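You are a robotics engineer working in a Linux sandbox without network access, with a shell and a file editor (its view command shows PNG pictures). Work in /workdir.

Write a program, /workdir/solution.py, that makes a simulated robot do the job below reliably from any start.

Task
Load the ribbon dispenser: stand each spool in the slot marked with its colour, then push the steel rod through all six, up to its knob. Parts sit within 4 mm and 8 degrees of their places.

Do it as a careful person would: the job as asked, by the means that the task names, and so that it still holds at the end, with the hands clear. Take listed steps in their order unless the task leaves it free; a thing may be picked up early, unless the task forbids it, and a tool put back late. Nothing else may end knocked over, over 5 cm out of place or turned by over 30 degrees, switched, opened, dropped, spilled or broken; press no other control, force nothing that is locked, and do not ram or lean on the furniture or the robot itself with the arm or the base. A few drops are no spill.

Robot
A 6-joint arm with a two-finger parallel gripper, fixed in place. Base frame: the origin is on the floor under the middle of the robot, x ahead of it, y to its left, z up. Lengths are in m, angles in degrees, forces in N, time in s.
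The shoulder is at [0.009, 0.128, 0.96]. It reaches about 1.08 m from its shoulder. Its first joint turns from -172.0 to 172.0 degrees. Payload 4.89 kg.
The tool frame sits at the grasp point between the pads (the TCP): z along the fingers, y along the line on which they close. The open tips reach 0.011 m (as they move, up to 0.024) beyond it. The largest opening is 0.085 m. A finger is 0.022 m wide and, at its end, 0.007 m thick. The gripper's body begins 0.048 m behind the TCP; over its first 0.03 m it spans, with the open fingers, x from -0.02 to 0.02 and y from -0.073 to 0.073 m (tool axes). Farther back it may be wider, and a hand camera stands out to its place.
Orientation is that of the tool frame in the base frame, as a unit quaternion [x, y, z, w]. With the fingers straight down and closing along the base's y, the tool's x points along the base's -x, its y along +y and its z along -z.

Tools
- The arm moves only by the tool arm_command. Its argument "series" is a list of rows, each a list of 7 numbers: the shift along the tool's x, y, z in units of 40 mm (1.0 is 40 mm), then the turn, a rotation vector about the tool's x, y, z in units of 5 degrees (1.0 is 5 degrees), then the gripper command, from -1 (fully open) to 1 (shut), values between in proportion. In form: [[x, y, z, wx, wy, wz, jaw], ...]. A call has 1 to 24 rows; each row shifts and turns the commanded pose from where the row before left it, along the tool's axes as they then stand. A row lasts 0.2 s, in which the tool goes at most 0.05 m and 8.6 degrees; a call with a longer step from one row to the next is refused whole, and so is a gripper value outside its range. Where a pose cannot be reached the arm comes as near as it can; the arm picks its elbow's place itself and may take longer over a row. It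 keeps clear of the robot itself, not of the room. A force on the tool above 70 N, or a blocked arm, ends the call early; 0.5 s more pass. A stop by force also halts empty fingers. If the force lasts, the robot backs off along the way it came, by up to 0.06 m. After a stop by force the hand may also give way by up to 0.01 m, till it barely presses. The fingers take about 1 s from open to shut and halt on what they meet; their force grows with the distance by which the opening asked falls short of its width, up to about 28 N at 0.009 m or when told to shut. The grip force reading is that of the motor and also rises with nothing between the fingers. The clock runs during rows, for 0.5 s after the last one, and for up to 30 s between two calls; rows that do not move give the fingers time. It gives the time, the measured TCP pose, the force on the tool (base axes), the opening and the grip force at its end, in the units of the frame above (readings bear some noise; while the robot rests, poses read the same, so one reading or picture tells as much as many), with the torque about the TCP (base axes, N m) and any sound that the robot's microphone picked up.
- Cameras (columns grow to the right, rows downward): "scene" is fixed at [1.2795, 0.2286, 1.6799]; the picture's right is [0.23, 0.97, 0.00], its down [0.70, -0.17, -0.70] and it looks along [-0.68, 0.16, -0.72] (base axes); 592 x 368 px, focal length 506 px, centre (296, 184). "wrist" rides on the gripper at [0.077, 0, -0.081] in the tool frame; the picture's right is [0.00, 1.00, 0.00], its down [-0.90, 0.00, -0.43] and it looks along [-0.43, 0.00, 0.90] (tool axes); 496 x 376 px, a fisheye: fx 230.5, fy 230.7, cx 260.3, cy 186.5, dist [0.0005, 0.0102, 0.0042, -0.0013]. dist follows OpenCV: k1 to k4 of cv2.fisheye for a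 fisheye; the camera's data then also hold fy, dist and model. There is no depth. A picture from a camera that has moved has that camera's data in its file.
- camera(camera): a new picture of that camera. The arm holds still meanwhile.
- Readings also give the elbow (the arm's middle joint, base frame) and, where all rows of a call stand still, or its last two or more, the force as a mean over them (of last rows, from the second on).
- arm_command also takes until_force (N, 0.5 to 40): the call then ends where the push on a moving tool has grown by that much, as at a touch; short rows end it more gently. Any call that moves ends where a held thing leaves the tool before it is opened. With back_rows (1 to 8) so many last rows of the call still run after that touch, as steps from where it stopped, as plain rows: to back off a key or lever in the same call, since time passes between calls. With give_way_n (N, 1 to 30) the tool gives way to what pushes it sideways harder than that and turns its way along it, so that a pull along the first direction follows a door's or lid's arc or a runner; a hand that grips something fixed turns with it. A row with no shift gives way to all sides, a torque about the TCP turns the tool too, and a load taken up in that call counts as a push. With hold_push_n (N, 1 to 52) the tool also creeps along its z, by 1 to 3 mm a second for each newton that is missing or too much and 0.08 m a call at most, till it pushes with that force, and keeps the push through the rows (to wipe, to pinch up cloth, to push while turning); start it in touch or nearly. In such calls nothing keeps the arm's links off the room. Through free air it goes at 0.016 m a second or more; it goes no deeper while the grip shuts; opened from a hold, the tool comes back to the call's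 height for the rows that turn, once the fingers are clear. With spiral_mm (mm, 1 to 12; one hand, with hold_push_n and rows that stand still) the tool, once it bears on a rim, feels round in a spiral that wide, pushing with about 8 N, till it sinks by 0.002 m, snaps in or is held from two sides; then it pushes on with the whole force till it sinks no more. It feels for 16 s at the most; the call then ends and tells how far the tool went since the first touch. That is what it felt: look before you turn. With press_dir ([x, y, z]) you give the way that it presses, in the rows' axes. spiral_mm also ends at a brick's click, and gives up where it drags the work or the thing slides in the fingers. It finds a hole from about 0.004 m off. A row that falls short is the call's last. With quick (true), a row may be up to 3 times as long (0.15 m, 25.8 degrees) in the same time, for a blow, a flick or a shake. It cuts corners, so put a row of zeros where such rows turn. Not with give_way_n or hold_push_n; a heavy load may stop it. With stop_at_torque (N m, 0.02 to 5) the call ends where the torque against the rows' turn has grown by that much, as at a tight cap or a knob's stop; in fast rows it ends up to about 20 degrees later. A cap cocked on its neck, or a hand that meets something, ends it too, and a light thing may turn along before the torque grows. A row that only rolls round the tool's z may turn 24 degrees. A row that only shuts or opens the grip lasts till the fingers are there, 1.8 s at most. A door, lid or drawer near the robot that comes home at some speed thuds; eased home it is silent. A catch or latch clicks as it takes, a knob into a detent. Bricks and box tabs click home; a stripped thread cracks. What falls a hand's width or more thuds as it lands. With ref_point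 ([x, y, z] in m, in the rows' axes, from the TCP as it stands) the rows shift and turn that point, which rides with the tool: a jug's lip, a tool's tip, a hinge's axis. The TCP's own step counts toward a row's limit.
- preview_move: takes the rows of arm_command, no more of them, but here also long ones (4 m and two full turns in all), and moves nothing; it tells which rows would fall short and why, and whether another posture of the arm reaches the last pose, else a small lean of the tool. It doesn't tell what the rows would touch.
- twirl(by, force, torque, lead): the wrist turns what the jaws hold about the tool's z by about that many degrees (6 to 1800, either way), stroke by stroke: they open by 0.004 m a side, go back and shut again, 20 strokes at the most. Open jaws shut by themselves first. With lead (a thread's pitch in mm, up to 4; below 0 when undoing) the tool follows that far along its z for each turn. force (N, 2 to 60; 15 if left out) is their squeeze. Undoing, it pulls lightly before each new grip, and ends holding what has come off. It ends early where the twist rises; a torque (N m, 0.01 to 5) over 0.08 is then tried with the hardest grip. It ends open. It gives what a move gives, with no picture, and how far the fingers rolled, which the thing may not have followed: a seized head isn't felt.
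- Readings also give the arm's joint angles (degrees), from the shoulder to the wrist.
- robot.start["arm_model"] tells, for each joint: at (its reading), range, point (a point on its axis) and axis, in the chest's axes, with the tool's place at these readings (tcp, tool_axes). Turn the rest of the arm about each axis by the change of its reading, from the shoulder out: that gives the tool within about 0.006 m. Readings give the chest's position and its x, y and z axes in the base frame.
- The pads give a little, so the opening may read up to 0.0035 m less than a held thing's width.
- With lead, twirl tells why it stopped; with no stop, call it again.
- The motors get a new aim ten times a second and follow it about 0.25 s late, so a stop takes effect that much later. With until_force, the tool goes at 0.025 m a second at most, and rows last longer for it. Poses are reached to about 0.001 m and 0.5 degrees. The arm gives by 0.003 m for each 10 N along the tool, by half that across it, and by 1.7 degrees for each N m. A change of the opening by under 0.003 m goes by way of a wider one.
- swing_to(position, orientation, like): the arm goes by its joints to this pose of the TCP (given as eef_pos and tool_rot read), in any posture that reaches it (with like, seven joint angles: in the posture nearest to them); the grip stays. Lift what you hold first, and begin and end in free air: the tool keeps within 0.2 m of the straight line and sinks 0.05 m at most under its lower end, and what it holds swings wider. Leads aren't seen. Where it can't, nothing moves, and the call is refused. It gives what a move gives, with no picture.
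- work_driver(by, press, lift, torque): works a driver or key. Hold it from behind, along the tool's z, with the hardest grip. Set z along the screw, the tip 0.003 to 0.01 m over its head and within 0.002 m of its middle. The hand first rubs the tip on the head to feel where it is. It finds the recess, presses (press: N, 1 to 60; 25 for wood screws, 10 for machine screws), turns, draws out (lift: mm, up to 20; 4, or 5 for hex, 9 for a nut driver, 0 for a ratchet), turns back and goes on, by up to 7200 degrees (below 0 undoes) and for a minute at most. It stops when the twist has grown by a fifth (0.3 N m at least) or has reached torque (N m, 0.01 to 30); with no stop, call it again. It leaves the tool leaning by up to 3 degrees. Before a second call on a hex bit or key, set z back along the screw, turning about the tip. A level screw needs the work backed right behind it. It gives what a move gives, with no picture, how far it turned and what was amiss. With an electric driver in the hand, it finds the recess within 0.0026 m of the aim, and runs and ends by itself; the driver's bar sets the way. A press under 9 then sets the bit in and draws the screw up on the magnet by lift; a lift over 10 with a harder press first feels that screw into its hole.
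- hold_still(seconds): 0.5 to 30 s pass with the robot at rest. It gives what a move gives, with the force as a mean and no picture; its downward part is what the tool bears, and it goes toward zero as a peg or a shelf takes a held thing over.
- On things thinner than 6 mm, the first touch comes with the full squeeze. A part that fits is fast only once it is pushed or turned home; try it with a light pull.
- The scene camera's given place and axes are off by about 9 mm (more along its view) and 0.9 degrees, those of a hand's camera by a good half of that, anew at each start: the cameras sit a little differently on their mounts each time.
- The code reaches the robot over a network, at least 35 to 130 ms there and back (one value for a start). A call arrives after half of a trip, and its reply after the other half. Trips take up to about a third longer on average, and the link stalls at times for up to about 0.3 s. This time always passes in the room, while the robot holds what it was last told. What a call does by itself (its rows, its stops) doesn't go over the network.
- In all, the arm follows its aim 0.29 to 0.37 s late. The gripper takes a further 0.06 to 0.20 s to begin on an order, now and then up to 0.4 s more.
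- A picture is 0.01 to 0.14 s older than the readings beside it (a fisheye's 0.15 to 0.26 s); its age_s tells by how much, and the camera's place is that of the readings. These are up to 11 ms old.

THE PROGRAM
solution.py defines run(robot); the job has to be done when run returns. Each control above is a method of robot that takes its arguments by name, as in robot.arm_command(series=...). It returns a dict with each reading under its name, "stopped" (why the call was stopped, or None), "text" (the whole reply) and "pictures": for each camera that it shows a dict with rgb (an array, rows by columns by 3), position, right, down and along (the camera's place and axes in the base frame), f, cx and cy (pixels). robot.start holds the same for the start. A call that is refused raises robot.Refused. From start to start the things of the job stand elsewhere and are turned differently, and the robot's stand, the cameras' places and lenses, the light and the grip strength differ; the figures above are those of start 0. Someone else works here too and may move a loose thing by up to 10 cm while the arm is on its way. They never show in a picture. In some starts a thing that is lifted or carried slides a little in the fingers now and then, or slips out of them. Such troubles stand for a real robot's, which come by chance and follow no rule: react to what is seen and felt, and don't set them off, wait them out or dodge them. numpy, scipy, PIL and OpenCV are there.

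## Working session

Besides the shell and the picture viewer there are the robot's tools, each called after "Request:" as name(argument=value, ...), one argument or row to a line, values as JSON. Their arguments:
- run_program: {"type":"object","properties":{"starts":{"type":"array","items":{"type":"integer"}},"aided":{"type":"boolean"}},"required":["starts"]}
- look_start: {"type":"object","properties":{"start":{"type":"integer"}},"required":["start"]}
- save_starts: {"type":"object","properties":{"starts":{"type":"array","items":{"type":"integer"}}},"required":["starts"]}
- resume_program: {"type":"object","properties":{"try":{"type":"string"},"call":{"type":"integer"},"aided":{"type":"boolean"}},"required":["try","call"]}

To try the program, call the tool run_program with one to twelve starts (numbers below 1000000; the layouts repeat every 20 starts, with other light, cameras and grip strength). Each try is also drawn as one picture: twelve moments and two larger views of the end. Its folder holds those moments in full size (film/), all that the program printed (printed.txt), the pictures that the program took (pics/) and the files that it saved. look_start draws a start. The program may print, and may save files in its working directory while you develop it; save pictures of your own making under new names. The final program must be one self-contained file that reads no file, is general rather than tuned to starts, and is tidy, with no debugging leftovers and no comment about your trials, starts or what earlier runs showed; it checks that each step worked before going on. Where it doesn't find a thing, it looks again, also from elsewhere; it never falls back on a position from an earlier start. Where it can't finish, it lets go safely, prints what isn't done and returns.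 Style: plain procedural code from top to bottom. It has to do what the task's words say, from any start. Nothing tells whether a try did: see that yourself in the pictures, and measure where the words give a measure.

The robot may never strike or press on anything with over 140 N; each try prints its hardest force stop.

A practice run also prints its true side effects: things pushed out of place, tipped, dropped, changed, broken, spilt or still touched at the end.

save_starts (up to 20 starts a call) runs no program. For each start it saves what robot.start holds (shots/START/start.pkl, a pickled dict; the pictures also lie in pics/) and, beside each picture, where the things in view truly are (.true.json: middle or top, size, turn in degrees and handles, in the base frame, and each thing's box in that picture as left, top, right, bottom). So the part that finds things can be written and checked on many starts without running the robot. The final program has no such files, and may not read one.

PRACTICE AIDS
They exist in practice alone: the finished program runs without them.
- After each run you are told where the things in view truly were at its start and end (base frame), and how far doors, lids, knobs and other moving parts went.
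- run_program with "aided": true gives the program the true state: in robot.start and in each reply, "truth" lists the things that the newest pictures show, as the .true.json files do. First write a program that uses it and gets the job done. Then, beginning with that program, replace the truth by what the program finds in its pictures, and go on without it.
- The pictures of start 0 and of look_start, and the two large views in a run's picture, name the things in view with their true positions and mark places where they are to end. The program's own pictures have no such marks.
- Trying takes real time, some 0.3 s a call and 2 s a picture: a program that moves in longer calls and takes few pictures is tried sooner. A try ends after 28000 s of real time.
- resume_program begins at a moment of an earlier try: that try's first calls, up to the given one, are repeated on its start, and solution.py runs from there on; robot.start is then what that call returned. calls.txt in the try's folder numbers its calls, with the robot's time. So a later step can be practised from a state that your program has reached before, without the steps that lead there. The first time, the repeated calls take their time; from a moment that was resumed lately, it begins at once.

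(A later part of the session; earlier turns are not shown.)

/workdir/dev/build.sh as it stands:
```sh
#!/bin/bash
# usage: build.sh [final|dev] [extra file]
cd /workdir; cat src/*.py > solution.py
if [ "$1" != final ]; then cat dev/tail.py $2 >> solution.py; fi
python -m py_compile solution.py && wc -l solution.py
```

Request:
run_program(
  starts=[100,101,102,103,104,105,106,107,108,109],
)

```text
start 100: the program ran to its end; ended at 335 s after 132 calls; force stops 0; side effects: none; picture: runs/020_start100/film.png
truly, at the start (base frame, m): ribbon dispenser middle [0.428, 0.533, 0.733], turned 165.0 degrees; red spool middle [0.726, 0.473, 0.736], turned -67.0 degrees; gold spool middle [0.774, 0.493, 0.736], turned -67.0 degrees; green spool middle [0.654, 0.442, 0.736], turned -67.0 degrees; pink spool middle [0.75, 0.483, 0.736], turned -67.0 degrees; blue spool middle [0.678, 0.452, 0.736], turned -67.0 degrees; white spool middle [0.702, 0.462, 0.736], turned -67.0 degrees; steel rod middle [0.464, 0.384, 0.725], turned -90.0 degrees; rod rest middle [0.463, 0.383, 0.716], turned 0.0 degrees
truly, at the end (base frame, m): ribbon dispenser middle [0.431, 0.532, 0.733], turned 165.0 degrees; red spool middle [0.495, 0.516, 0.746], turned -105.0 degrees; gold spool middle [0.468, 0.522, 0.746], turned 75.0 degrees; green spool middle [0.443, 0.53, 0.746], turned -105.0 degrees; pink spool middle [0.419, 0.537, 0.746], turned -105.0 degrees; blue spool middle [0.394, 0.543, 0.746], turned -105.0 degrees; white spool middle [0.37, 0.549, 0.746], turned -105.0 degrees; steel rod middle [0.419, 0.536, 0.745], turned 78.0 degrees; tally counter clear key middle [0.41, 0.692, 0.755], slid to -0.0 (shut 0.0, open 0.005); tally counter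 count key middle [0.444, 0.692, 0.755], slid to -0.0 (shut 0.0, open 0.005); tally counter middle [0.43, 0.68, 0.728], turned 180.0 degrees; rod rest middle [0.463, 0.384, 0.716], turned 0.0 degrees; small dish middle [0.43, 0.81, 0.718], turned 180.0 degrees; kitchen scale middle [0.635, 0.73, 0.714], turned 0.0 degrees; marker cap middle [0.42, 0.91, 0.714], turned 150.0 degrees; kitchen scale tare button middle [0.69, 0.644, 0.724], slid to -0.0 (shut 0.0, open 0.002)
truly, parts that move: tally counter clear key slides from 0 (shut) to 5 (open) mm: -0 at the start, -0 to -0 on the way, -0 at the end; tally counter count key slides from 0 (shut) to 5 (open) mm: -0 at the start, -0 to -0 on the way, -0 at the end; kitchen scale tare button slides from 0 (shut) to 2 (open) mm: -0 at the start, -0 to -0 on the way, -0 at the end
Done: six spools stand in their slots and the rod is in up to its knob.

start 101: the program ran to its end; ended at 305 s after 122 calls; force stops 0; side effects: none; picture: runs/020_start101/film.png
truly, at the start (base frame, m): ribbon dispenser middle [0.289, 0.565, 0.733], turned -175.0 degrees; red spool middle [0.512, 0.567, 0.736], turned -77.0 degrees; gold spool middle [0.563, 0.579, 0.736], turned -77.0 degrees; green spool middle [0.436, 0.55, 0.736], turned -77.0 degrees; pink spool middle [0.538, 0.573, 0.736], turned -77.0 degrees; blue spool middle [0.462, 0.556, 0.736], turned -77.0 degrees; white spool middle [0.487, 0.562, 0.736], turned -77.0 degrees; steel rod middle [0.292, 0.458, 0.725], turned -94.0 degrees; rod rest middle [0.291, 0.458, 0.716], turned -4.0 degrees; tally counter count key middle [0.294, 0.742, 0.755], slid to -0.0 (shut 0.0, open 0.005); tally counter clear key middle [0.26, 0.742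, 0.755], slid to -0.0 (shut 0.0, open 0.005); tally counter middle [0.28, 0.73, 0.728], turned 180.0 degrees; spool holder middle [0.5, 0.564, 0.714], turned 13.0 degrees; kitchen scale tare button middle [0.54, 0.694, 0.724], slid to -0.0 (shut 0.0, open 0.002); kitchen scale middle [0.485, 0.78, 0.714], turned 0.0 degrees; small dish middle [0.28, 0.86, 0.718], turned 180.0 degrees
truly, at the end (base frame, m): ribbon dispenser middle [0.29, 0.565, 0.733], turned -175.0 degrees; red spool middle [0.355, 0.571, 0.746], turned -85.0 degrees; gold spool middle [0.329, 0.569, 0.746], turned -85.0 degrees; green spool middle [0.304, 0.567, 0.746], turned -86.0 degrees; pink spool middle [0.278, 0.565, 0.746], turned -86.0 degrees; blue spool middle [0.252, 0.563, 0.746], turned -85.0 degrees; white spool middle [0.225, 0.561, 0.746], turned -85.0 degrees; steel rod middle [0.277, 0.564, 0.745], turned 96.0 degrees; tally counter clear key middle [0.26, 0.742, 0.755], slid to -0.0 (shut 0.0, open 0.005); tally counter count key middle [0.294, 0.742, 0.755], slid to -0.0 (shut 0.0, open 0.005); rod rest middle [0.291, 0.457, 0.716], turned -4.0 degrees; tally counter middle [0.28, 0.73, 0.728], turned 180.0 degrees; small dish middle [0.28, 0.86, 0.718], turned 180.0 degrees; spool holder middle [0.5, 0.564, 0.714], turned 12.0 degrees; kitchen scale middle [0.485, 0.78, 0.714], turned 0.0 degrees; kitchen scale tare button middle [0.54, 0.694, 0.724], slid to -0.0 (shut 0.0, open 0.002)
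truly, parts that move: tally counter count key slides from 0 (shut) to 5 (open) mm: -0 at the start, -0 to -0 on the way, -0 at the end; tally counter clear key slides from 0 (shut) to 5 (open) mm: -0 at the start, -0 to -0 on the way, -0 at the end; kitchen scale tare button slides from 0 (shut) to 2 (open) mm: -0 at the start, -0 to -0 on the way, -0 at the end
Done: six spools stand in their slots and the rod is in up to its knob.

start 102: the program ran to its end; ended at 300 s after 122 calls; force stops 0; side effects: none; picture: runs/020_start102/film.png
truly, at the start (base frame, m): ribbon dispenser middle [0.423, 0.593, 0.733], turned 174.0 degrees; red spool middle [0.679, 0.592, 0.736], turned -73.0 degrees; gold spool middle [0.729, 0.608, 0.736], turned -73.0 degrees; green spool middle [0.605, 0.569, 0.736], turned -73.0 degrees; pink spool middle [0.704, 0.6, 0.736], turned -73.0 degrees; blue spool middle [0.63, 0.577, 0.736], turned -73.0 degrees; white spool middle [0.654, 0.585, 0.736], turned -73.0 degrees; steel rod middle [0.463, 0.478, 0.725], turned -77.0 degrees; rod rest middle [0.463, 0.477, 0.716], turned 13.0 degrees; tally counter count key middle [0.394, 0.742, 0.755], slid to -0.0 (shut 0.0, open 0.005); tally counter clear key middle [0.36, 0.742, 0.755], slid to -0.0 (shut 0.0, open 0.005); tally counter middle [0.38, 0.73, 0.728], turned 180.0 degrees; spool holder middle [0.667, 0.588, 0.714], turned 17.0 degrees
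truly, at the end (base frame, m): ribbon dispenser middle [0.426, 0.593, 0.733], turned 174.0 degrees; red spool middle [0.49, 0.586, 0.746], turned -96.0 degrees; gold spool middle [0.465, 0.589, 0.746], turned -96.0 degrees; green spool middle [0.439, 0.592, 0.746], turned -97.0 degrees; pink spool middle [0.413, 0.595, 0.746], turned -97.0 degrees; blue spool middle [0.387, 0.598, 0.746], turned -96.0 degrees; white spool middle [0.361, 0.601, 0.746], turned -97.0 degrees; steel rod middle [0.413, 0.595, 0.745], turned 86.0 degrees; tally counter clear key middle [0.36, 0.742, 0.755], slid to -0.0 (shut 0.0, open 0.005); tally counter count key middle [0.394, 0.742, 0.755], slid to -0.0 (shut 0.0, open 0.005); tally counter middle [0.38, 0.73, 0.728], turned 180.0 degrees; rod rest middle [0.463, 0.477, 0.716], turned 13.0 degrees; small dish middle [0.38, 0.86, 0.718], turned 180.0 degrees; kitchen scale middle [0.585, 0.78, 0.714], turned 0.0 degrees; kitchen scale tare button middle [0.64, 0.694, 0.724], slid to -0.0 (shut 0.0, open 0.002); spool holder middle [0.667, 0.588, 0.714], turned 17.0 degrees
truly, parts that move: tally counter count key slides from 0 (shut) to 5 (open) mm: -0 at the start, -0 to -0 on the way, -0 at the end; tally counter clear key slides from 0 (shut) to 5 (open) mm: -0 at the start, -0 to -0 on the way, -0 at the end; kitchen scale tare button slides from 0 (shut) to 2 (open) mm: -0 at the start, -0 to -0 on the way, -0 at the end
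Done: six spools stand in their slots and the rod is in up to its knob.

start 103: the program ran to its end; ended at 328 s after 131 calls; force stops 0; side effects: none; picture: runs/020_start103/film.png
truly, at the start (base frame, m): ribbon dispenser middle [0.546, 0.608, 0.733], turned 7.0 degrees; red spool middle [0.687, 0.499, 0.736], turned -90.0 degrees; gold spool middle [0.739, 0.499, 0.736], turned -90.0 degrees; green spool middle [0.609, 0.498, 0.736], turned -90.0 degrees; pink spool middle [0.713, 0.499, 0.736], turned -90.0 degrees; blue spool middle [0.635, 0.499, 0.736], turned -90.0 degrees; white spool middle [0.661, 0.499, 0.736], turned -90.0 degrees; steel rod middle [0.442, 0.495, 0.725], turned -83.0 degrees; spool holder middle [0.674, 0.498, 0.714], turned 0.0 degrees
truly, at the end (base frame, m): ribbon dispenser middle [0.546, 0.608, 0.733], turned 7.0 degrees; red spool middle [0.482, 0.601, 0.746], turned -83.0 degrees; gold spool middle [0.508, 0.604, 0.746], turned -83.0 degrees; green spool middle [0.534, 0.607, 0.746], turned -83.0 degrees; pink spool middle [0.558, 0.61, 0.746], turned -83.0 degrees; blue spool middle [0.585, 0.614, 0.746], turned -83.0 degrees; white spool middle [0.61, 0.617, 0.746], turned -83.0 degrees; steel rod middle [0.559, 0.61, 0.745], turned -81.0 degrees; kitchen scale tare button middle [0.69, 0.694, 0.724], slid to -0.0 (shut 0.0, open 0.002); spool holder middle [0.674, 0.499, 0.714], turned 0.0 degrees; kitchen scale middle [0.635, 0.78, 0.714], turned 0.0 degrees; tally counter count key middle [0.444, 0.742, 0.755], slid to -0.0 (shut 0.0, open 0.005); tally counter middle [0.43, 0.73, 0.728], turned 180.0 degrees; tally counter clear key middle [0.41, 0.742, 0.755], slid to -0.0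 (shut 0.0, open 0.005); gold elastic cord middle [0.824, 0.752, 0.71]; rod rest middle [0.441, 0.494, 0.716], turned 7.0 degrees
truly, parts that move: tally counter clear key slides from 0 (shut) to 5 (open) mm: -0 at the start, -0 to -0 on the way, -0 at the end; tally counter count key slides from 0 (shut) to 5 (open) mm: -0 at the start, -0 to -0 on the way, -0 at the end; kitchen scale tare button slides from 0 (shut) to 2 (open) mm: -0 at the start, -0 to -0 on the way, -0 at the end
Done: six spools stand in their slots and the rod is in up to its knob.

start 104: the program ran to its end; ended at 335 s after 135 calls; force stops 0; side effects: none; picture: runs/020_start104/film.png
truly, at the start (base frame, m): ribbon dispenser middle [0.537, 0.525, 0.733], turned 2.0 degrees; red spool middle [0.713, 0.42, 0.736], turned -100.0 degrees; gold spool middle [0.765, 0.411, 0.736], turned -100.0 degrees; green spool middle [0.637, 0.434, 0.736], turned -100.0 degrees; pink spool middle [0.739, 0.415, 0.736], turned -100.0 degrees; blue spool middle [0.662, 0.429, 0.736], turned -100.0 degrees; white spool middle [0.688, 0.425, 0.736], turned -100.0 degrees; steel rod middle [0.45, 0.417, 0.725], turned -103.0 degrees; rod rest middle [0.449, 0.417, 0.716], turned -13.0 degrees; tally counter clear key middle [0.41, 0.692, 0.755], slid to -0.0 (shut 0.0, open 0.005); tally counter count key middle [0.444, 0.692, 0.755], slid to -0.0 (shut 0.0, open 0.005); tally counter middle [0.43, 0.68, 0.728], turned 180.0 degrees; spool holder middle [0.701, 0.421, 0.714], turned -10.0 degrees; kitchen scale tare button middle [0.69, 0.644, 0.724], slid to -0.0 (shut 0.0, open 0.002)
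truly, at the end (base frame, m): ribbon dispenser middle [0.589, 0.556, 0.733], turned 4.0 degrees; red spool middle [0.524, 0.552, 0.746], turned -85.0 degrees; gold spool middle [0.549, 0.553, 0.746], turned -86.0 degrees; green spool middle [0.575, 0.556, 0.746], turned -86.0 degrees; pink spool middle [0.601, 0.558, 0.746], turned -86.0 degrees; blue spool middle [0.627, 0.56, 0.746], turned -86.0 degrees; white spool middle [0.653, 0.562, 0.746], turned -85.0 degrees; steel rod middle [0.602, 0.557, 0.745], turned -84.0 degrees; kitchen scale tare button middle [0.69, 0.644, 0.724], slid to -0.0 (shut 0.0, open 0.002); kitchen scale middle [0.635, 0.73, 0.714], turned 0.0 degrees; spool holder middle [0.701, 0.422, 0.714], turned -10.0 degrees; gold elastic cord middle [0.824, 0.702, 0.71]; ribbon bow middle [0.827, 0.734, 0.713], turned 175.0 degrees; tied ribbon middle [0.829, 0.75, 0.713], its own corners [[0.821, 0.73, 0.716], [0.834, 0.743, 0.712], [0.873, 0.814, 0.709], [0.821, 0.73, 0.713]], 100% lying open; tally counter count key middle [0.444, 0.692, 0.755], slid to -0.0 (shut 0.0, open 0.005); tally counter middle [0.43, 0.68, 0.728], turned 180.0 degrees
truly, parts that move: tally counter clear key slides from 0 (shut) to 5 (open) mm: -0 at the start, -0 to -0 on the way, -0 at the end; tally counter count key slides from 0 (shut) to 5 (open) mm: -0 at the start, -0 to -0 on the way, -0 at the end; kitchen scale tare button slides from 0 (shut) to 2 (open) mm: -0 at the start, -0 to -0 on the way, -0 at the end
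Done: six spools stand in their slots and the rod is in up to its knob.

start 105: the program ran to its end; ended at 308 s after 122 calls; force stops 0; side effects: none; picture: runs/020_start105/film.png
truly, at the start (base frame, m): ribbon dispenser middle [0.305, 0.661, 0.733], turned 177.0 degrees; red spool middle [0.471, 0.531, 0.736], turned -95.0 degrees; gold spool middle [0.523, 0.527, 0.736], turned -95.0 degrees; green spool middle [0.394, 0.537, 0.736], turned -95.0 degrees; pink spool middle [0.497, 0.529, 0.736], turned -95.0 degrees; blue spool middle [0.419, 0.535, 0.736], turned -95.0 degrees; white spool middle [0.445, 0.533, 0.736], turned -95.0 degrees; steel rod middle [0.254, 0.58, 0.725], turned -95.0 degrees; spool holder middle [0.458, 0.531, 0.714], turned -5.0 degrees
truly, at the end (base frame, m): ribbon dispenser middle [0.305, 0.661, 0.733], turned 176.0 degrees; red spool middle [0.369, 0.658, 0.746], turned -93.0 degrees; gold spool middle [0.343, 0.66, 0.746], turned -94.0 degrees; green spool middle [0.317, 0.66, 0.746], turned 86.0 degrees; pink spool middle [0.291, 0.663, 0.746], turned -94.0 degrees; blue spool middle [0.265, 0.663, 0.746], turned 86.0 degrees; white spool middle [0.239, 0.666, 0.746], turned -94.0 degrees; steel rod middle [0.291, 0.662, 0.745], turned 89.0 degrees; tally counter clear key middle [0.21, 0.792, 0.755], slid to -0.0 (shut 0.0, open 0.005); tally counter count key middle [0.244, 0.792, 0.755], slid to -0.0 (shut 0.0, open 0.005); tally counter middle [0.23, 0.78, 0.728], turned 180.0 degrees; rod rest middle [0.253, 0.579, 0.716], turned -5.0 degrees; small dish middle [0.23, 0.91, 0.718], turned 180.0 degrees; kitchen scale middle [0.435, 0.83, 0.714], turned 0.0 degrees; kitchen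 scale tare button middle [0.49, 0.744, 0.724], slid to -0.0 (shut 0.0, open 0.002); spool holder middle [0.459, 0.534, 0.714], turned -5.0 degrees
truly, parts that move: tally counter count key slides from 0 (shut) to 5 (open) mm: -0 at the start, -0 to -0 on the way, -0 at the end; tally counter clear key slides from 0 (shut) to 5 (open) mm: -0 at the start, -0 to -0 on the way, -0 at the end; kitchen scale tare button slides from 0 (shut) to 2 (open) mm: -0 at the start, -0 to -0 on the way, -0 at the end
Done: six spools stand in their slots and the rod is in up to its knob.

start 106: the program ran to its end; ended at 364 s after 133 calls; force stops 0; side effects: none; picture: runs/020_start106/film.png
truly, at the start (base frame, m): ribbon dispenser middle [0.44, 0.617, 0.733], turned -11.0 degrees; red spool middle [0.682, 0.576, 0.736], turned -73.0 degrees; gold spool middle [0.732, 0.591, 0.736], turned -73.0 degrees; green spool middle [0.607, 0.554, 0.736], turned -73.0 degrees; pink spool middle [0.707, 0.584, 0.736], turned -73.0 degrees; blue spool middle [0.632, 0.561, 0.736], turned -73.0 degrees; white spool middle [0.657, 0.569, 0.736], turned -73.0 degrees; steel rod middle [0.422, 0.521, 0.725], turned -97.0 degrees; rod rest middle [0.421, 0.52, 0.716], turned -7.0 degrees; tally counter clear key middle [0.41, 0.792, 0.755], slid to -0.0 (shut 0.0, open 0.005); tally counter count key middle [0.444, 0.792, 0.755], slid to -0.0 (shut 0.0, open 0.005); tally counter middle [0.43, 0.78, 0.728], turned 180.0 degrees
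truly, at the end (base frame, m): ribbon dispenser middle [0.439, 0.617, 0.733], turned -11.0 degrees; red spool middle [0.376, 0.63, 0.746], turned -102.0 degrees; gold spool middle [0.401, 0.624, 0.746], turned -101.0 degrees; green spool middle [0.427, 0.62, 0.746], turned -101.0 degrees; pink spool middle [0.453, 0.615, 0.746], turned -101.0 degrees; blue spool middle [0.477, 0.609, 0.746], turned -101.0 degrees; white spool middle [0.503, 0.605, 0.746], turned -101.0 degrees; steel rod middle [0.453, 0.614, 0.745], turned -98.0 degrees; spool holder middle [0.669, 0.575, 0.714], turned 17.0 degrees; rod rest middle [0.421, 0.52, 0.716], turned -7.0 degrees; tally counter count key middle [0.444, 0.792, 0.755], slid to -0.0 (shut 0.0, open 0.005); tally counter clear key middle [0.41, 0.792, 0.755], slid to -0.0 (shut 0.0, open 0.005); tally counter middle [0.43, 0.78, 0.728], turned 180.0 degrees; kitchen scale tare button middle [0.69, 0.744, 0.724], slid to -0.0 (shut 0.0, open 0.002); kitchen scale middle [0.635, 0.83, 0.714], turned 0.0 degrees; small dish middle [0.43, 0.91, 0.718], turned 180.0 degrees
truly, parts that move: tally counter clear key slides from 0 (shut) to 5 (open) mm: -0 at the start, -0 to -0 on the way, -0 at the end; tally counter count key slides from 0 (shut) to 5 (open) mm: -0 at the start, -0 to -0 on the way, -0 at the end; kitchen scale tare button slides from 0 (shut) to 2 (open) mm: -0 at the start, -0 to -0 on the way, -0 at the end
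Done: six spools stand in their slots and the rod is in up to its knob.

start 107: the program ran to its end; ended at 508 s after 162 calls; force stops 0; side effects: none; picture: runs/020_start107/film.png
truly, at the start (base frame, m): ribbon dispenser middle [0.293, 0.598, 0.733], turned -1.0 degrees; red spool middle [0.508, 0.544, 0.736], turned -77.0 degrees; gold spool middle [0.559, 0.556, 0.736], turned -77.0 degrees; green spool middle [0.432, 0.527, 0.736], turned -77.0 degrees; pink spool middle [0.533, 0.55, 0.736], turned -77.0 degrees; blue spool middle [0.457, 0.533, 0.736], turned -77.0 degrees; white spool middle [0.483, 0.538, 0.736], turned -77.0 degrees; steel rod middle [0.288, 0.527, 0.725], turned -89.0 degrees; rod rest middle [0.287, 0.526, 0.716], turned 1.0 degrees; tally counter clear key middle [0.26, 0.742, 0.755], slid to -0.0 (shut 0.0, open 0.005); tally counter count key middle [0.294, 0.742, 0.755], slid to -0.0 (shut 0.0, open 0.005); tally counter middle [0.28, 0.73, 0.728], turned 180.0 degrees; spool holder middle [0.495, 0.54, 0.714], turned 13.0 degrees
truly, at the end (base frame, m): ribbon dispenser middle [0.292, 0.598, 0.733], turned -1.0 degrees; red spool middle [0.227, 0.6, 0.746], turned -91.0 degrees; gold spool middle [0.253, 0.599, 0.746], turned -91.0 degrees; green spool middle [0.279, 0.599, 0.746], turned -91.0 degrees; pink spool middle [0.306, 0.598, 0.746], turned -91.0 degrees; blue spool middle [0.332, 0.598, 0.746], turned -91.0 degrees; white spool middle [0.357, 0.597, 0.746], turned -91.0 degrees; steel rod middle [0.305, 0.598, 0.745], turned -92.0 degrees; tally counter count key middle [0.294, 0.742, 0.755], slid to -0.0 (shut 0.0, open 0.005); rod rest middle [0.287, 0.525, 0.716], turned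 1.0 degrees; tally counter middle [0.28, 0.73, 0.728], turned 180.0 degrees; spool holder middle [0.522, 0.54, 0.714], turned 12.0 degrees; kitchen scale tare button middle [0.54, 0.694, 0.724], slid to -0.0 (shut 0.0, open 0.002); kitchen scale middle [0.485, 0.78, 0.714], turned 0.0 degrees; small dish middle [0.28, 0.86, 0.718], turned 180.0 degrees; gold elastic cord middle [0.674, 0.752, 0.71]
truly, parts that move: tally counter clear key slides from 0 (shut) to 5 (open) mm: -0 at the start, -0 to -0 on the way, -0 at the end; tally counter count key slides from 0 (shut) to 5 (open) mm: -0 at the start, -0 to -0 on the way, -0 at the end; kitchen scale tare button slides from 0 (shut) to 2 (open) mm: -0 at the start, -0 to -0 on the way, -0 at the end
Done: six spools stand in their slots and the rod is in up to its knob.

start 108: the program ran to its end; ended at 310 s after 123 calls; force stops 0; side effects: none; picture: runs/020_start108/film.png
truly, at the start (base frame, m): ribbon dispenser middle [0.294, 0.516, 0.733], turned 11.0 degrees; red spool middle [0.536, 0.505, 0.736], turned -96.0 degrees; gold spool middle [0.588, 0.5, 0.736], turned -96.0 degrees; green spool middle [0.458, 0.513, 0.736], turned -96.0 degrees; pink spool middle [0.562, 0.502, 0.736], turned -96.0 degrees; blue spool middle [0.484, 0.511, 0.736], turned -96.0 degrees; white spool middle [0.51, 0.508, 0.736], turned -96.0 degrees; steel rod middle [0.276, 0.414, 0.725], turned -94.0 degrees; spool holder middle [0.523, 0.506, 0.714], turned -6.0 degrees; rod rest middle [0.275, 0.413, 0.716], turned -4.0 degrees; kitchen scale tare button middle [0.54, 0.644, 0.724], slid to -0.0 (shut 0.0, open 0.002); tally counter count key middle [0.294, 0.692, 0.755], slid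 to -0.0 (shut 0.0, open 0.005); tally counter clear key middle [0.26, 0.692, 0.755], slid to -0.0 (shut 0.0, open 0.005); tally counter middle [0.28, 0.68, 0.728], turned 180.0 degrees; kitchen scale middle [0.485, 0.73, 0.714], turned 0.0 degrees
truly, at the end (base frame, m): ribbon dispenser middle [0.293, 0.516, 0.733], turned 11.0 degrees; red spool middle [0.23, 0.505, 0.746], turned -79.0 degrees; gold spool middle [0.255, 0.51, 0.746], turned -79.0 degrees; green spool middle [0.28, 0.515, 0.746], turned -79.0 degrees; pink spool middle [0.305, 0.519, 0.746], turned -79.0 degrees; blue spool middle [0.331, 0.524, 0.746], turned -79.0 degrees; white spool middle [0.357, 0.529, 0.746], turned -79.0 degrees; steel rod middle [0.306, 0.519, 0.745], turned -76.0 degrees; tally counter count key middle [0.294, 0.692, 0.755], slid to -0.0 (shut 0.0, open 0.005); tally counter clear key middle [0.26, 0.692, 0.755], slid to -0.0 (shut 0.0, open 0.005); spool holder middle [0.523, 0.507, 0.714], turned -6.0 degrees; tally counter middle [0.28, 0.68, 0.728], turned 180.0 degrees; kitchen scale tare button middle [0.54, 0.644, 0.724], slid to -0.0 (shut 0.0, open 0.002); rod rest middle [0.275, 0.413, 0.716], turned -4.0 degrees; kitchen scale middle [0.485, 0.73, 0.714], turned 0.0 degrees; small dish middle [0.28, 0.81, 0.718], turned 180.0 degrees
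truly, parts that move: kitchen scale tare button slides from 0 (shut) to 2 (open) mm: -0 at the start, -0 to -0 on the way, -0 at the end; tally counter count key slides from 0 (shut) to 5 (open) mm: -0 at the start, -0 to -0 on the way, -0 at the end; tally counter clear key slides from 0 (shut) to 5 (open) mm: -0 at the start, -0 to -0 on the way, -0 at the end
Done: six spools stand in their slots and the rod is in up to its knob.

start 109: the program ran to its end; ended at 105 s after 31 calls; force stops 0; side effects: none; picture: runs/020_start109/film.png
truly, at the start (base frame, m): ribbon dispenser middle [0.344, 0.545, 0.733], turned 1.0 degrees; red spool middle [0.641, 0.599, 0.736], turned -94.0 degrees; gold spool middle [0.693, 0.595, 0.736], turned -94.0 degrees; green spool middle [0.564, 0.605, 0.736], turned -94.0 degrees; pink spool middle [0.667, 0.597, 0.736], turned -94.0 degrees; blue spool middle [0.59, 0.603, 0.736], turned -94.0 degrees; white spool middle [0.615, 0.601, 0.736], turned -94.0 degrees; steel rod middle [0.37, 0.449, 0.725], turned -97.0 degrees
truly, at the end (base frame, m): ribbon dispenser middle [0.344, 0.545, 0.733], turned 1.0 degrees; red spool middle [0.641, 0.599, 0.736], turned -94.0 degrees; gold spool middle [0.693, 0.595, 0.736], turned -94.0 degrees; green spool middle [0.564, 0.605, 0.736], turned -94.0 degrees; pink spool middle [0.667, 0.597, 0.736], turned -94.0 degrees; blue spool middle [0.59, 0.603, 0.736], turned -94.0 degrees; white spool middle [0.615, 0.601, 0.736], turned -94.0 degrees; steel rod middle [0.37, 0.449, 0.725], turned -97.0 degrees; spool holder middle [0.628, 0.599, 0.714], turned -4.0 degrees; kitchen scale tare button middle [0.59, 0.694, 0.724], slid to -0.0 (shut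 0.0, open 0.002); gold elastic cord middle [0.724, 0.752, 0.71]; kitchen scale middle [0.535, 0.78, 0.714], turned 0.0 degrees; ribbon bow middle [0.727, 0.785, 0.713], turned 175.0 degrees; tied ribbon middle [0.728, 0.8, 0.713], its own corners [[0.72, 0.781, 0.716], [0.733, 0.793, 0.712], [0.772, 0.865, 0.709], [0.72, 0.781, 0.713]], 100% lying open; rod rest middle [0.369, 0.448, 0.716], turned -7.0 degrees; tied ribbon middle [0.819, 0.783, 0.714], its own corners [[0.827, 0.803, 0.716], [0.814, 0.79, 0.712], [0.782, 0.719, 0.709], [0.827, 0.803, 0.713]], 100% lying open
truly, parts that move: tally counter clear key slides from 0 (shut) to 5 (open) mm: -0 at the start, -0 to -0 on the way, -0 at the end; tally counter count key slides from 0 (shut) to 5 (open) mm: -0 at the start, -0 to -0 on the way, -0 at the end; kitchen scale tare button slides from 0 (shut) to 2 (open) mm: -0 at the start, -0 to -0 on the way, -0 at the end
Not done (the holder could not be made out). Not in place: red spool, gold spool, green spool, pink spool, blue spool, white spool, rod.
```

```bash
cd /workdir; ls runs/020_start109 runs/020_start109/pics | head -60; cat runs/020_start109/calls.txt | cut -c1-160 | head -40; cat runs/020_start109/pics/010_wrist.json 2>/dev/null | head -c 900; cat dev/mont.py
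```

```text
runs/020_start109:
calls.txt
film
film.png
pics
printed.txt
solution.py

runs/020_start109/pics:
000_scene.json
000_scene.png
000_wrist.json
000_wrist.png
003_wrist.json
003_wrist.png
006_wrist.json
006_wrist.png
008_wrist.json
008_wrist.png
011_wrist.json
011_wrist.png
013_wrist.json
013_wrist.png
016_wrist.json
016_wrist.png
018_wrist.json
018_wrist.png
021_wrist.json
021_wrist.png
024_wrist.json
024_wrist.png
027_wrist.json
027_wrist.png
030_wrist.json
030_wrist.png
033_wrist.json
033_wrist.png
036_wrist.json
036_wrist.png
039_wrist.json
039_wrist.png
042_wrist.json
042_wrist.png
1 5.3 s arm_command
2 5.3 s camera
3 20.3 s arm_command
4 20.4 s camera
5 24.2 s arm_command
6 24.3 s camera
7 27.8 s arm_command
8 27.9 s camera
9 30.9 s arm_command
10 30.9 s camera
11 35.3 s arm_command
12 35.3 s camera
13 38.3 s arm_command
14 38.3 s camera
15 41.1 s arm_command
16 41.2 s camera
17 47.6 s arm_command
18 47.6 s camera
19 52.6 s arm_command
20 52.7 s camera
21 64.6 s arm_command
22 64.7 s camera
23 69.6 s arm_command
24 69.7 s camera
25 82.0 s arm_command
26 82.0 s camera
27 87.0 s arm_command
28 87.0 s camera
29 98.0 s arm_command
30 98.0 s camera
31 104.9 s arm_command
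import sys,cv2,numpy as np
def mont(ims,out,cols=4,s=1.0):
    h=max(i.shape[0] for i in ims);w=max(i.shape[1] for i in ims)
    L=[]
    for k,i in enumerate(ims):
        z=np.zeros((h,w,3),np.uint8);z[:i.shape[0],:i.shape[1]]=i
        z=cv2.resize(z,None,fx=s,fy=s,interpolation=cv2.INTER_CUBIC if s>1 else cv2.INTER_AREA);cv2.putText(z,str(k),(3,16),0,0.6,(0,255,255),1);L.append(z)
    while len(L)%cols:L.append(L[0]*0)
    cv2.imwrite(out,np.vstack([np.hstack(L[i:i+cols]) for i in range(0,len(L),cols)]))
if __name__=='__main__':
    mont([cv2.imread(f) for f in sys.argv[4:]],sys.argv[1],int(sys.argv[2]),float(sys.argv[3]))
```

View /workdir/runs/020_start109/film.png

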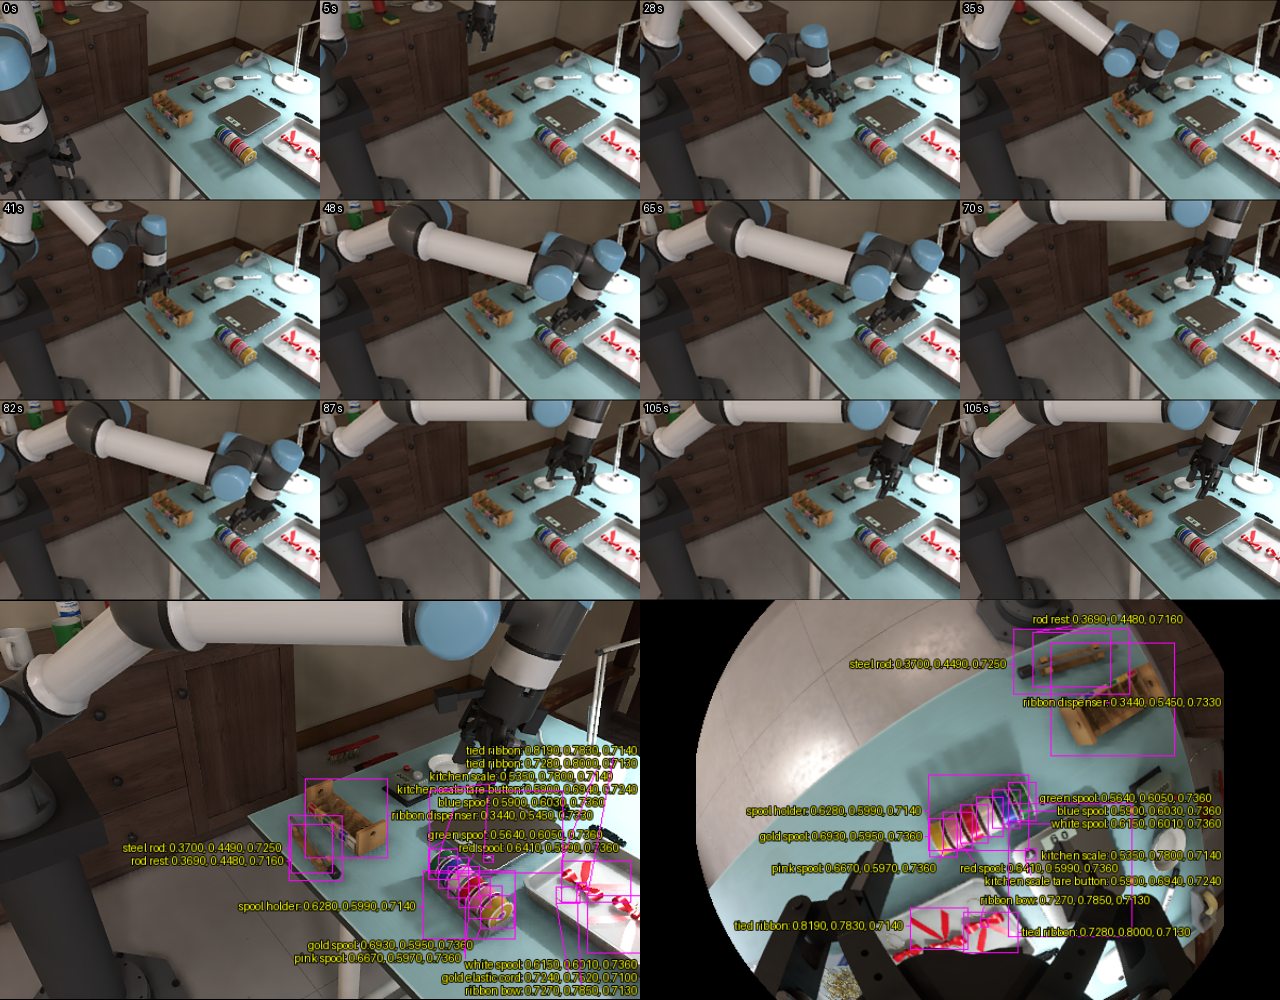

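```bash
cd /workdir && cd runs/020_start109/pics && python /workdir/dev/mont.py /tmp/m.png 4 0.8 003_wrist.png 024_wrist.png 027_wrist.png 030_wrist.png 033_wrist.png 036_wrist.png 039_wrist.png 042_wrist.png; cat 027_wrist.json
```

```text
{"position": [0.6188, 0.5246, 1.0794], "right": [-1.0, -0.0007, -0.0009], "down": [-0.0008, 0.9837, 0.1798], "along": [0.0008, 0.1798, -0.9837], "f": 230.5, "cx": 260.3, "cy": 186.5, "fy": 230.7, "dist": [0.0005, 0.0102, 0.0042, -0.0013], "model": "fisheye", "age_s": 0.196}
```

View /tmp/m.png

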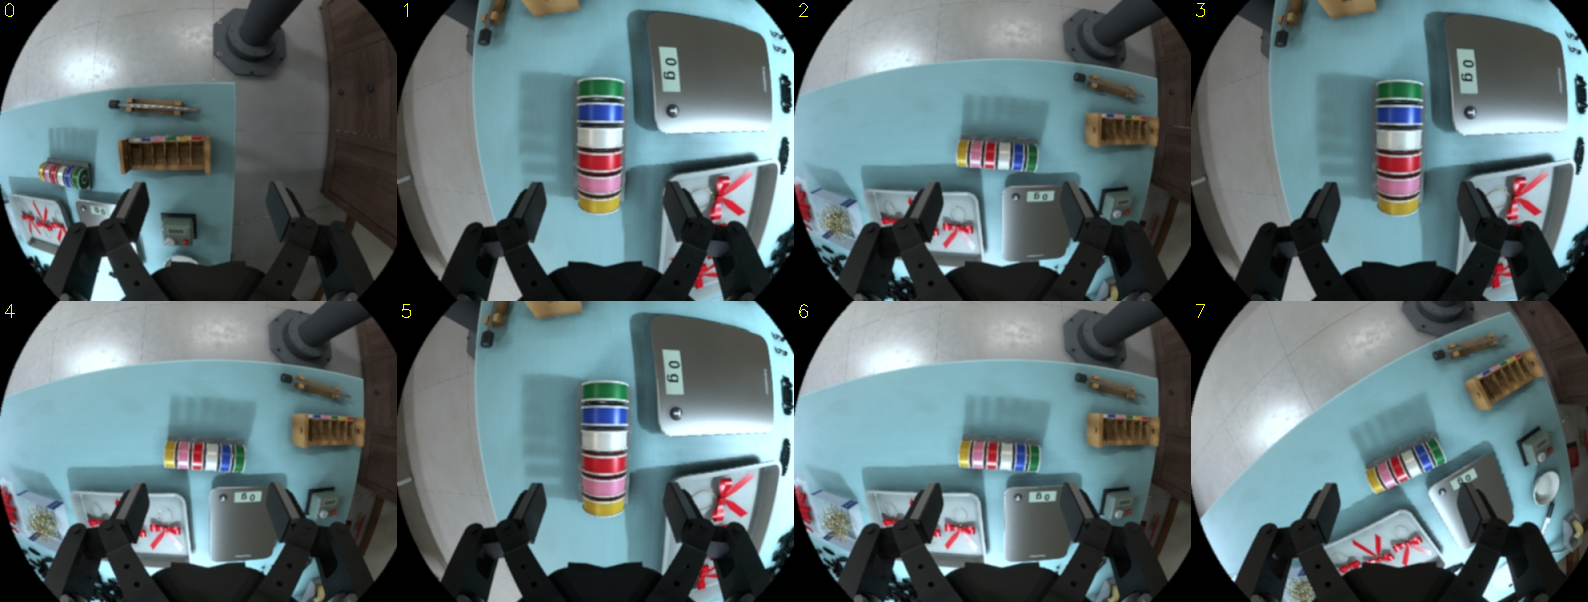

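```bash
cd /workdir && cp solution.py /workdir/dev/final_v1.py && dev/build.sh dev
```

```text
1282 solution.py
```

Request:
run_program(
  starts=[109,107],
  aided=true,
)

```text
start 109: the program ran to its end; ended at 91 s after 29 calls; force stops 0; side effects: none; picture: runs/021_start109/film.png
truly, at the start (base frame, m): ribbon dispenser middle [0.344, 0.545, 0.733], turned 1.0 degrees; red spool middle [0.641, 0.599, 0.736], turned -94.0 degrees; gold spool middle [0.693, 0.595, 0.736], turned -94.0 degrees; green spool middle [0.564, 0.605, 0.736], turned -94.0 degrees; pink spool middle [0.667, 0.597, 0.736], turned -94.0 degrees; blue spool middle [0.59, 0.603, 0.736], turned -94.0 degrees; white spool middle [0.615, 0.601, 0.736], turned -94.0 degrees; steel rod middle [0.37, 0.449, 0.725], turned -97.0 degrees
truly, at the end (base frame, m): ribbon dispenser middle [0.344, 0.545, 0.733], turned 1.0 degrees; red spool middle [0.641, 0.599, 0.736], turned -94.0 degrees; gold spool middle [0.693, 0.595, 0.736], turned -94.0 degrees; green spool middle [0.564, 0.605, 0.736], turned -94.0 degrees; pink spool middle [0.667, 0.597, 0.736], turned -94.0 degrees; blue spool middle [0.59, 0.603, 0.736], turned -94.0 degrees; white spool middle [0.615, 0.601, 0.736], turned -94.0 degrees; steel rod middle [0.37, 0.449, 0.725], turned -97.0 degrees; spool holder middle [0.628, 0.599, 0.714], turned -4.0 degrees; kitchen scale tare button middle [0.59, 0.694, 0.724], slid to -0.0 (shut 0.0, open 0.002); gold elastic cord middle [0.724, 0.752, 0.71]; kitchen scale middle [0.535, 0.78, 0.714], turned 0.0 degrees; ribbon bow middle [0.727, 0.785, 0.713], turned 175.0 degrees; tied ribbon middle [0.728, 0.8, 0.713], its own corners [[0.72,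 0.781, 0.716], [0.733, 0.793, 0.712], [0.772, 0.865, 0.709], [0.72, 0.781, 0.713]], 100% lying open; tied ribbon middle [0.819, 0.783, 0.714], its own corners [[0.827, 0.803, 0.716], [0.814, 0.79, 0.712], [0.782, 0.719, 0.709], [0.827, 0.803, 0.713]], 100% lying open; rod rest middle [0.369, 0.448, 0.716], turned -7.0 degrees
truly, parts that move: tally counter clear key slides from 0 (shut) to 5 (open) mm: -0 at the start, -0 to -0 on the way, -0 at the end; tally counter count key slides from 0 (shut) to 5 (open) mm: -0 at the start, -0 to -0 on the way, -0 at the end; kitchen scale tare button slides from 0 (shut) to 2 (open) mm: -0 at the start, -0 to -0 on the way, -0 at the end
Not done (the holder could not be made out). Not in place: red spool, gold spool, green spool, pink spool, blue spool, white spool, rod.

start 107: the program ran to its end; ended at 309 s after 121 calls; force stops 0; side effects: none; picture: runs/021_start107/film.png
truly, at the start (base frame, m): ribbon dispenser middle [0.293, 0.598, 0.733], turned -1.0 degrees; red spool middle [0.508, 0.544, 0.736], turned -77.0 degrees; gold spool middle [0.559, 0.556, 0.736], turned -77.0 degrees; green spool middle [0.432, 0.527, 0.736], turned -77.0 degrees; pink spool middle [0.533, 0.55, 0.736], turned -77.0 degrees; blue spool middle [0.457, 0.533, 0.736], turned -77.0 degrees; white spool middle [0.483, 0.538, 0.736], turned -77.0 degrees; steel rod middle [0.288, 0.527, 0.725], turned -89.0 degrees; rod rest middle [0.287, 0.526, 0.716], turned 1.0 degrees; tally counter clear key middle [0.26, 0.742, 0.755], slid to -0.0 (shut 0.0, open 0.005); tally counter count key middle [0.294, 0.742, 0.755], slid to -0.0 (shut 0.0, open 0.005); tally counter middle [0.28, 0.73, 0.728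], turned 180.0 degrees; spool holder middle [0.495, 0.54, 0.714], turned 13.0 degrees
truly, at the end (base frame, m): ribbon dispenser middle [0.292, 0.598, 0.733], turned -1.0 degrees; red spool middle [0.228, 0.599, 0.746], turned -91.0 degrees; gold spool middle [0.254, 0.6, 0.746], turned -91.0 degrees; green spool middle [0.279, 0.599, 0.746], turned -91.0 degrees; pink spool middle [0.305, 0.599, 0.746], turned -91.0 degrees; blue spool middle [0.331, 0.598, 0.746], turned -91.0 degrees; white spool middle [0.356, 0.598, 0.746], turned -91.0 degrees; steel rod middle [0.305, 0.598, 0.745], turned -90.0 degrees; tally counter count key middle [0.294, 0.742, 0.755], slid to -0.0 (shut 0.0, open 0.005); spool holder middle [0.495, 0.541, 0.714], turned 13.0 degrees; rod rest middle [0.287, 0.526, 0.716], turned 1.0 degrees; tally counter middle [0.28, 0.73, 0.728], turned 180.0 degrees; kitchen scale tare button middle [0.54, 0.694, 0.724], slid to -0.0 (shut 0.0, open 0.002); kitchen scale middle [0.485, 0.78, 0.714], turned 0.0 degrees; small dish middle [0.28, 0.86, 0.718], turned 180.0 degrees; gold elastic cord middle [0.674, 0.752, 0.71]
truly, parts that move: tally counter clear key slides from 0 (shut) to 5 (open) mm: -0 at the start, -0 to -0 on the way, -0 at the end; tally counter count key slides from 0 (shut) to 5 (open) mm: -0 at the start, -0 to -0 on the way, -0 at the end; kitchen scale tare button slides from 0 (shut) to 2 (open) mm: -0 at the start, -0 to -0 on the way, -0 at the end
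Done: six spools stand in their slots and the rod is in up to its knob.
```

```bash
cd /workdir && grep -v TRUE runs/021_start109/out.txt | grep -v 'study_disp' | cut -c1-170 | head -40; cut -d' ' -f1,2,4 runs/020_start107/calls.txt | sed 's/arm_command/A/;s/camera/C/' | tr '\n' ';' | cut -c1-2000
```

```text
t5.3 move<travel<look_at n23 [259.9 526.1 980. ] err[0.3 0.  0. ] F[0.04, 0.39, 0.29] gap85.3 
PIC 0 look<look_at<overviews
  soundness() [best_fit<spot_stand<survey] -> 0.647 0.0s 
  spot_stand(dispenser) [survey<do_job] -> <[347.1 547.  694.9] 0.5 0.0> 2.7s 
  soundness() [best_fit<spot_stand<survey] -> 0.461 0.0s 
  spot_stand(holder) [survey<do_job] -> <[635.7 605.6 693.3] -3.3 0.0> 3.3s 
  soundness() [best_fit<spot_stand<survey] -> 0.754 0.0s 
  spot_stand(rest) [survey<do_job] -> <[374.1 450.3 689.9] -6.8 0.0> 4.3s 
t18.6 move<travel<look_at n11 [346.4 580.1 820.2] err[-0.5 -0.5  0.2] F[-0.01, 0.01, 0.0] gap85.3 
t22.5 move<travel<look_at n14 [345.6 544.2 819.8] err[-0.3 -0.3 -0.2] F[-0.38, 0.11, 0.23] gap85.3 
t26.1 move<travel<look_at n14 [435.3 529.3 820. ] err[-0.3 -0.4  0. ] F[0.2, -0.07, 0.11] gap85.3 
t29.1 move<travel<look_at n11 [255.5 549.  820.1] err[ 0.1 -0.1  0.1] F[-0.15, -0.17, -0.01] gap85.3 
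t33.5 move<travel<look_at n18 [379.  545.1 819.6] err[-0.2  0.1 -0.4] F[0.07, 0.17, -0.05] gap85.3 
t36.5 move<travel<look_at n11 [342.6 624.9 819.8] err[-0.4 -0.1 -0.2] F[-0.11, -0.08, 0.22] gap85.3 
t39.3 move<travel<look_at n10 [346.8 464.2 820.5] err[-0.1 -0.6  0.5] F[0.03, -0.07, -0.46] gap85.3 
t46.0 move<travel<look_at n15 [650.8 604.7 842.3] err[ 0.1 -0.  -0.8] F[0.34, 0.22, 0.1] gap85.3 
PIC 8 look<look_at<inspect_stand
  soundness() [follow_stand<inspect_stand<study_holder] -> 0.239 0.0s 
  follow_stand(holder) [inspect_stand<study_holder<do_job] -> False 0.5s <[635.7 605.6 693.3] -3.3 0.0>
t51.0 move<travel<look_at n18 [623.5 577.9 980. ] err[ 0.5  0.  -0.3] F[-0.2, 0.32, 0.16] gap85.3 
PIC 9 look<look_at<overviews
  soundness() [best_fit<spot_stand<find_stand] -> 0.301 0.0s 
  spot_stand(holder) [find_stand<inspect_stand<study_holder] -> <[629.9 599.9 705.3] -4.5 0.0> 6.3s 
t61.6 move<travel<look_at n18 [645.  597.9 842.5] err[ 0.2 -0.8 -0.6] F[0.18, 0.07, -0.09] gap85.3 
PIC 10 look<look_at<inspect_stand
  soundness() [follow_stand<inspect_stand<study_holder] -> 0.220 0.0s 
  follow_stand(holder) [inspect_stand<study_holder<do_job] -> False 0.5s <[629.9 599.9 705.3] -4.5 0.0>
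t66.4 move<travel<look_at n18 [623.8 578.  979.6] err[ 0.2 -0.1 -0.7] F[0.1, 0.1, 0.09] gap85.3 
PIC 11 look<look_at<overviews
  soundness() [best_fit<spot_stand<find_stand] -> 0.319 0.0s 
  spot_stand(holder) [find_stand<inspect_stand<study_holder] -> <[629.4 600.8 705.3] -3.6 0.0> 6.7s 
t77.5 move<travel<look_at n18 [644.9 599.7 842.7] err[ 0.5 -0.2 -0.4] F[0.03, 0.13, -0.08] gap85.3 
PIC 12 look<look_at<inspect_stand
  soundness() [follow_stand<inspect_stand<study_holder] -> 0.218 0.0s 
  follow_stand(holder) [inspect_stand<study_holder<do_job] -> False 0.6s <[629.4 600.8 705.3] -3.6 0.0>
t82.5 move<travel<look_at n18 [623.6 578.6 980.3] err[ 0.5 -0.4  0. ] F[0.14, 0.0, 0.12] gap85.3 
PIC 13 look<look_at<overviews
  soundness() [best_fit<spot_stand<find_stand] -> 0.305 0.0s 
  spot_stand(holder) [find_stand<inspect_stand<study_holder] -> <[630.2 599.5 705.3] -3.9 0.0> 7.1s 
t90.5 set_opening<let_go n1 [623.6 578.5 980.3] err F[-0.26, 0.17, 0.24] gap85.3 
1 4.3 A;2 4.5 C;3 20.4 A;4 20.5 C;5 24.5 A;6 24.6 C;7 28.3 A;8 28.4 C;9 31.4 A;10 31.6 C;11 36.0 A;12 36.1 C;13 39.2 A;14 39.3 C;15 42.3 A;16 42.4 C;17 49.0 A;18 49.2 C;19 52.0 A;20 52.1 C;21 55.4 A;22 60.1 A;23 62.2 A;24 65.4 A;25 68.4 A;26 68.7 C;27 72.7 A;28 75.7 A;29 77.1 A;30 79.5 A;31 79.6 C;32 83.2 A;33 83.3 C;34 86.5 A;35 91.3 A;36 93.4 A;37 96.6 A;38 100.8 A;39 100.9 C;40 104.9 A;41 107.9 A;42 109.2 A;43 111.6 A;44 111.7 C;45 116.6 A;46 116.7 C;47 119.8 A;48 124.6 A;49 126.9 A;50 130.1 A;51 134.5 A;52 134.6 C;53 138.7 A;54 141.7 A;55 143.1 A;56 145.4 A;57 145.6 C;58 149.2 A;59 149.4 C;60 152.4 A;61 157.2 A;62 159.3 A;63 162.5 A;64 165.7 A;65 165.9 C;66 170.1 A;67 173.1 A;68 174.5 A;69 176.9 A;70 177.0 C;71 181.4 A;72 181.5 C;73 184.6 A;74 189.4 A;75 191.5 A;76 194.6 A;77 198.4 A;78 198.5 C;79 202.7 A;80 205.7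 A;81 207.1 A;82 209.5 A;83 209.6 C;84 213.4 A;85 213.5 C;86 216.4 A;87 221.2 A;88 223.2 A;89 226.4 A;90 229.4 A;91 229.6 C;92 233.8 A;93 236.8 A;94 238.2 A;95 240.6 A;96 240.8 C;97 246.2 A;98 246.3 C;99 251.4 A;100 251.6 C;101 256.0 A;102 256.1 C;103 259.2 A;104 264.2 A;105 265.6 A;106 268.6 A;107 273.0 A;108 273.1 C;109 294.2 A;110 294.4 C;111 299.2 A;112 299.3 C;113 308.7 A;114 311.4 A;115 312.4 A;116 314.6 A;117 319.0 A;118 319.1 C;119 340.2 A;120 340.3 C;121 345.2 A;122 345.3 C;123 354.9 A;124 357.9 A;125 358.9 A;126 361.1 A;127 365.5 A;128 365.6 C;129 386.5 A;130 386.6 C;131 391.5 A;132 391.6 C;133 401.8 A;134 406.8 A;135 408.9 A;136 412.3 A;137 414.9 A;138 419.3 A;139 419.4 C;140 441.8 A;141 441.9 C;142 446.7 A;143 446.8 C;144 456.7 A;145 461.9 A;146 463.5 A;147 466.9 A;148 469.3 A;149 469.4 C;150 473.0 A;151 477.0 A;152 481.0 A;153 482.4 A;154 488.0 A;155 492.6 A;156 494.4 A;157 496.6 A;158 499.0 A;159 503.4 A;160 503.5 C;161 505.5 A;162 507.8 A;
```

View /workdir/runs/020_start107/film.png

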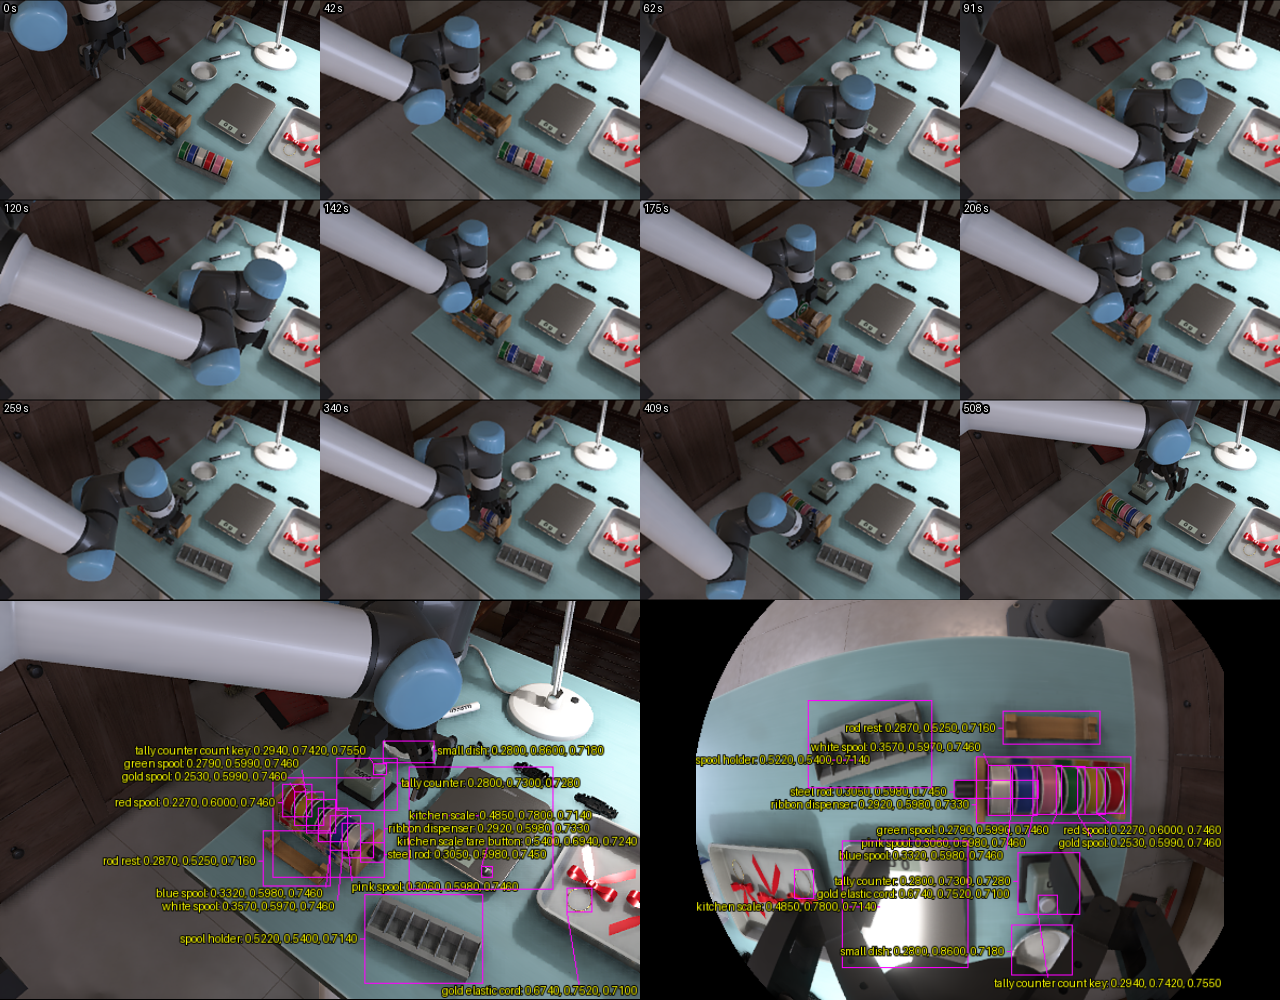

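```bash
cd /workdir/runs/020_start107/pics && L=$(ls *_wrist.png | tail -16); echo $L; python /workdir/dev/mont.py /tmp/m.png 4 0.8 $(echo $L | tr ' ' '\n' | sed -n '2p;4p;5p;7p;8p;10p;13p;14p')
```

```text
128_wrist.png 130_wrist.png 138_wrist.png 141_wrist.png 143_wrist.png 150_wrist.png 153_wrist.png 155_wrist.png 162_wrist.png 165_wrist.png 167_wrist.png 175_wrist.png 178_wrist.png 180_wrist.png 187_wrist.png 199_wrist.png
```

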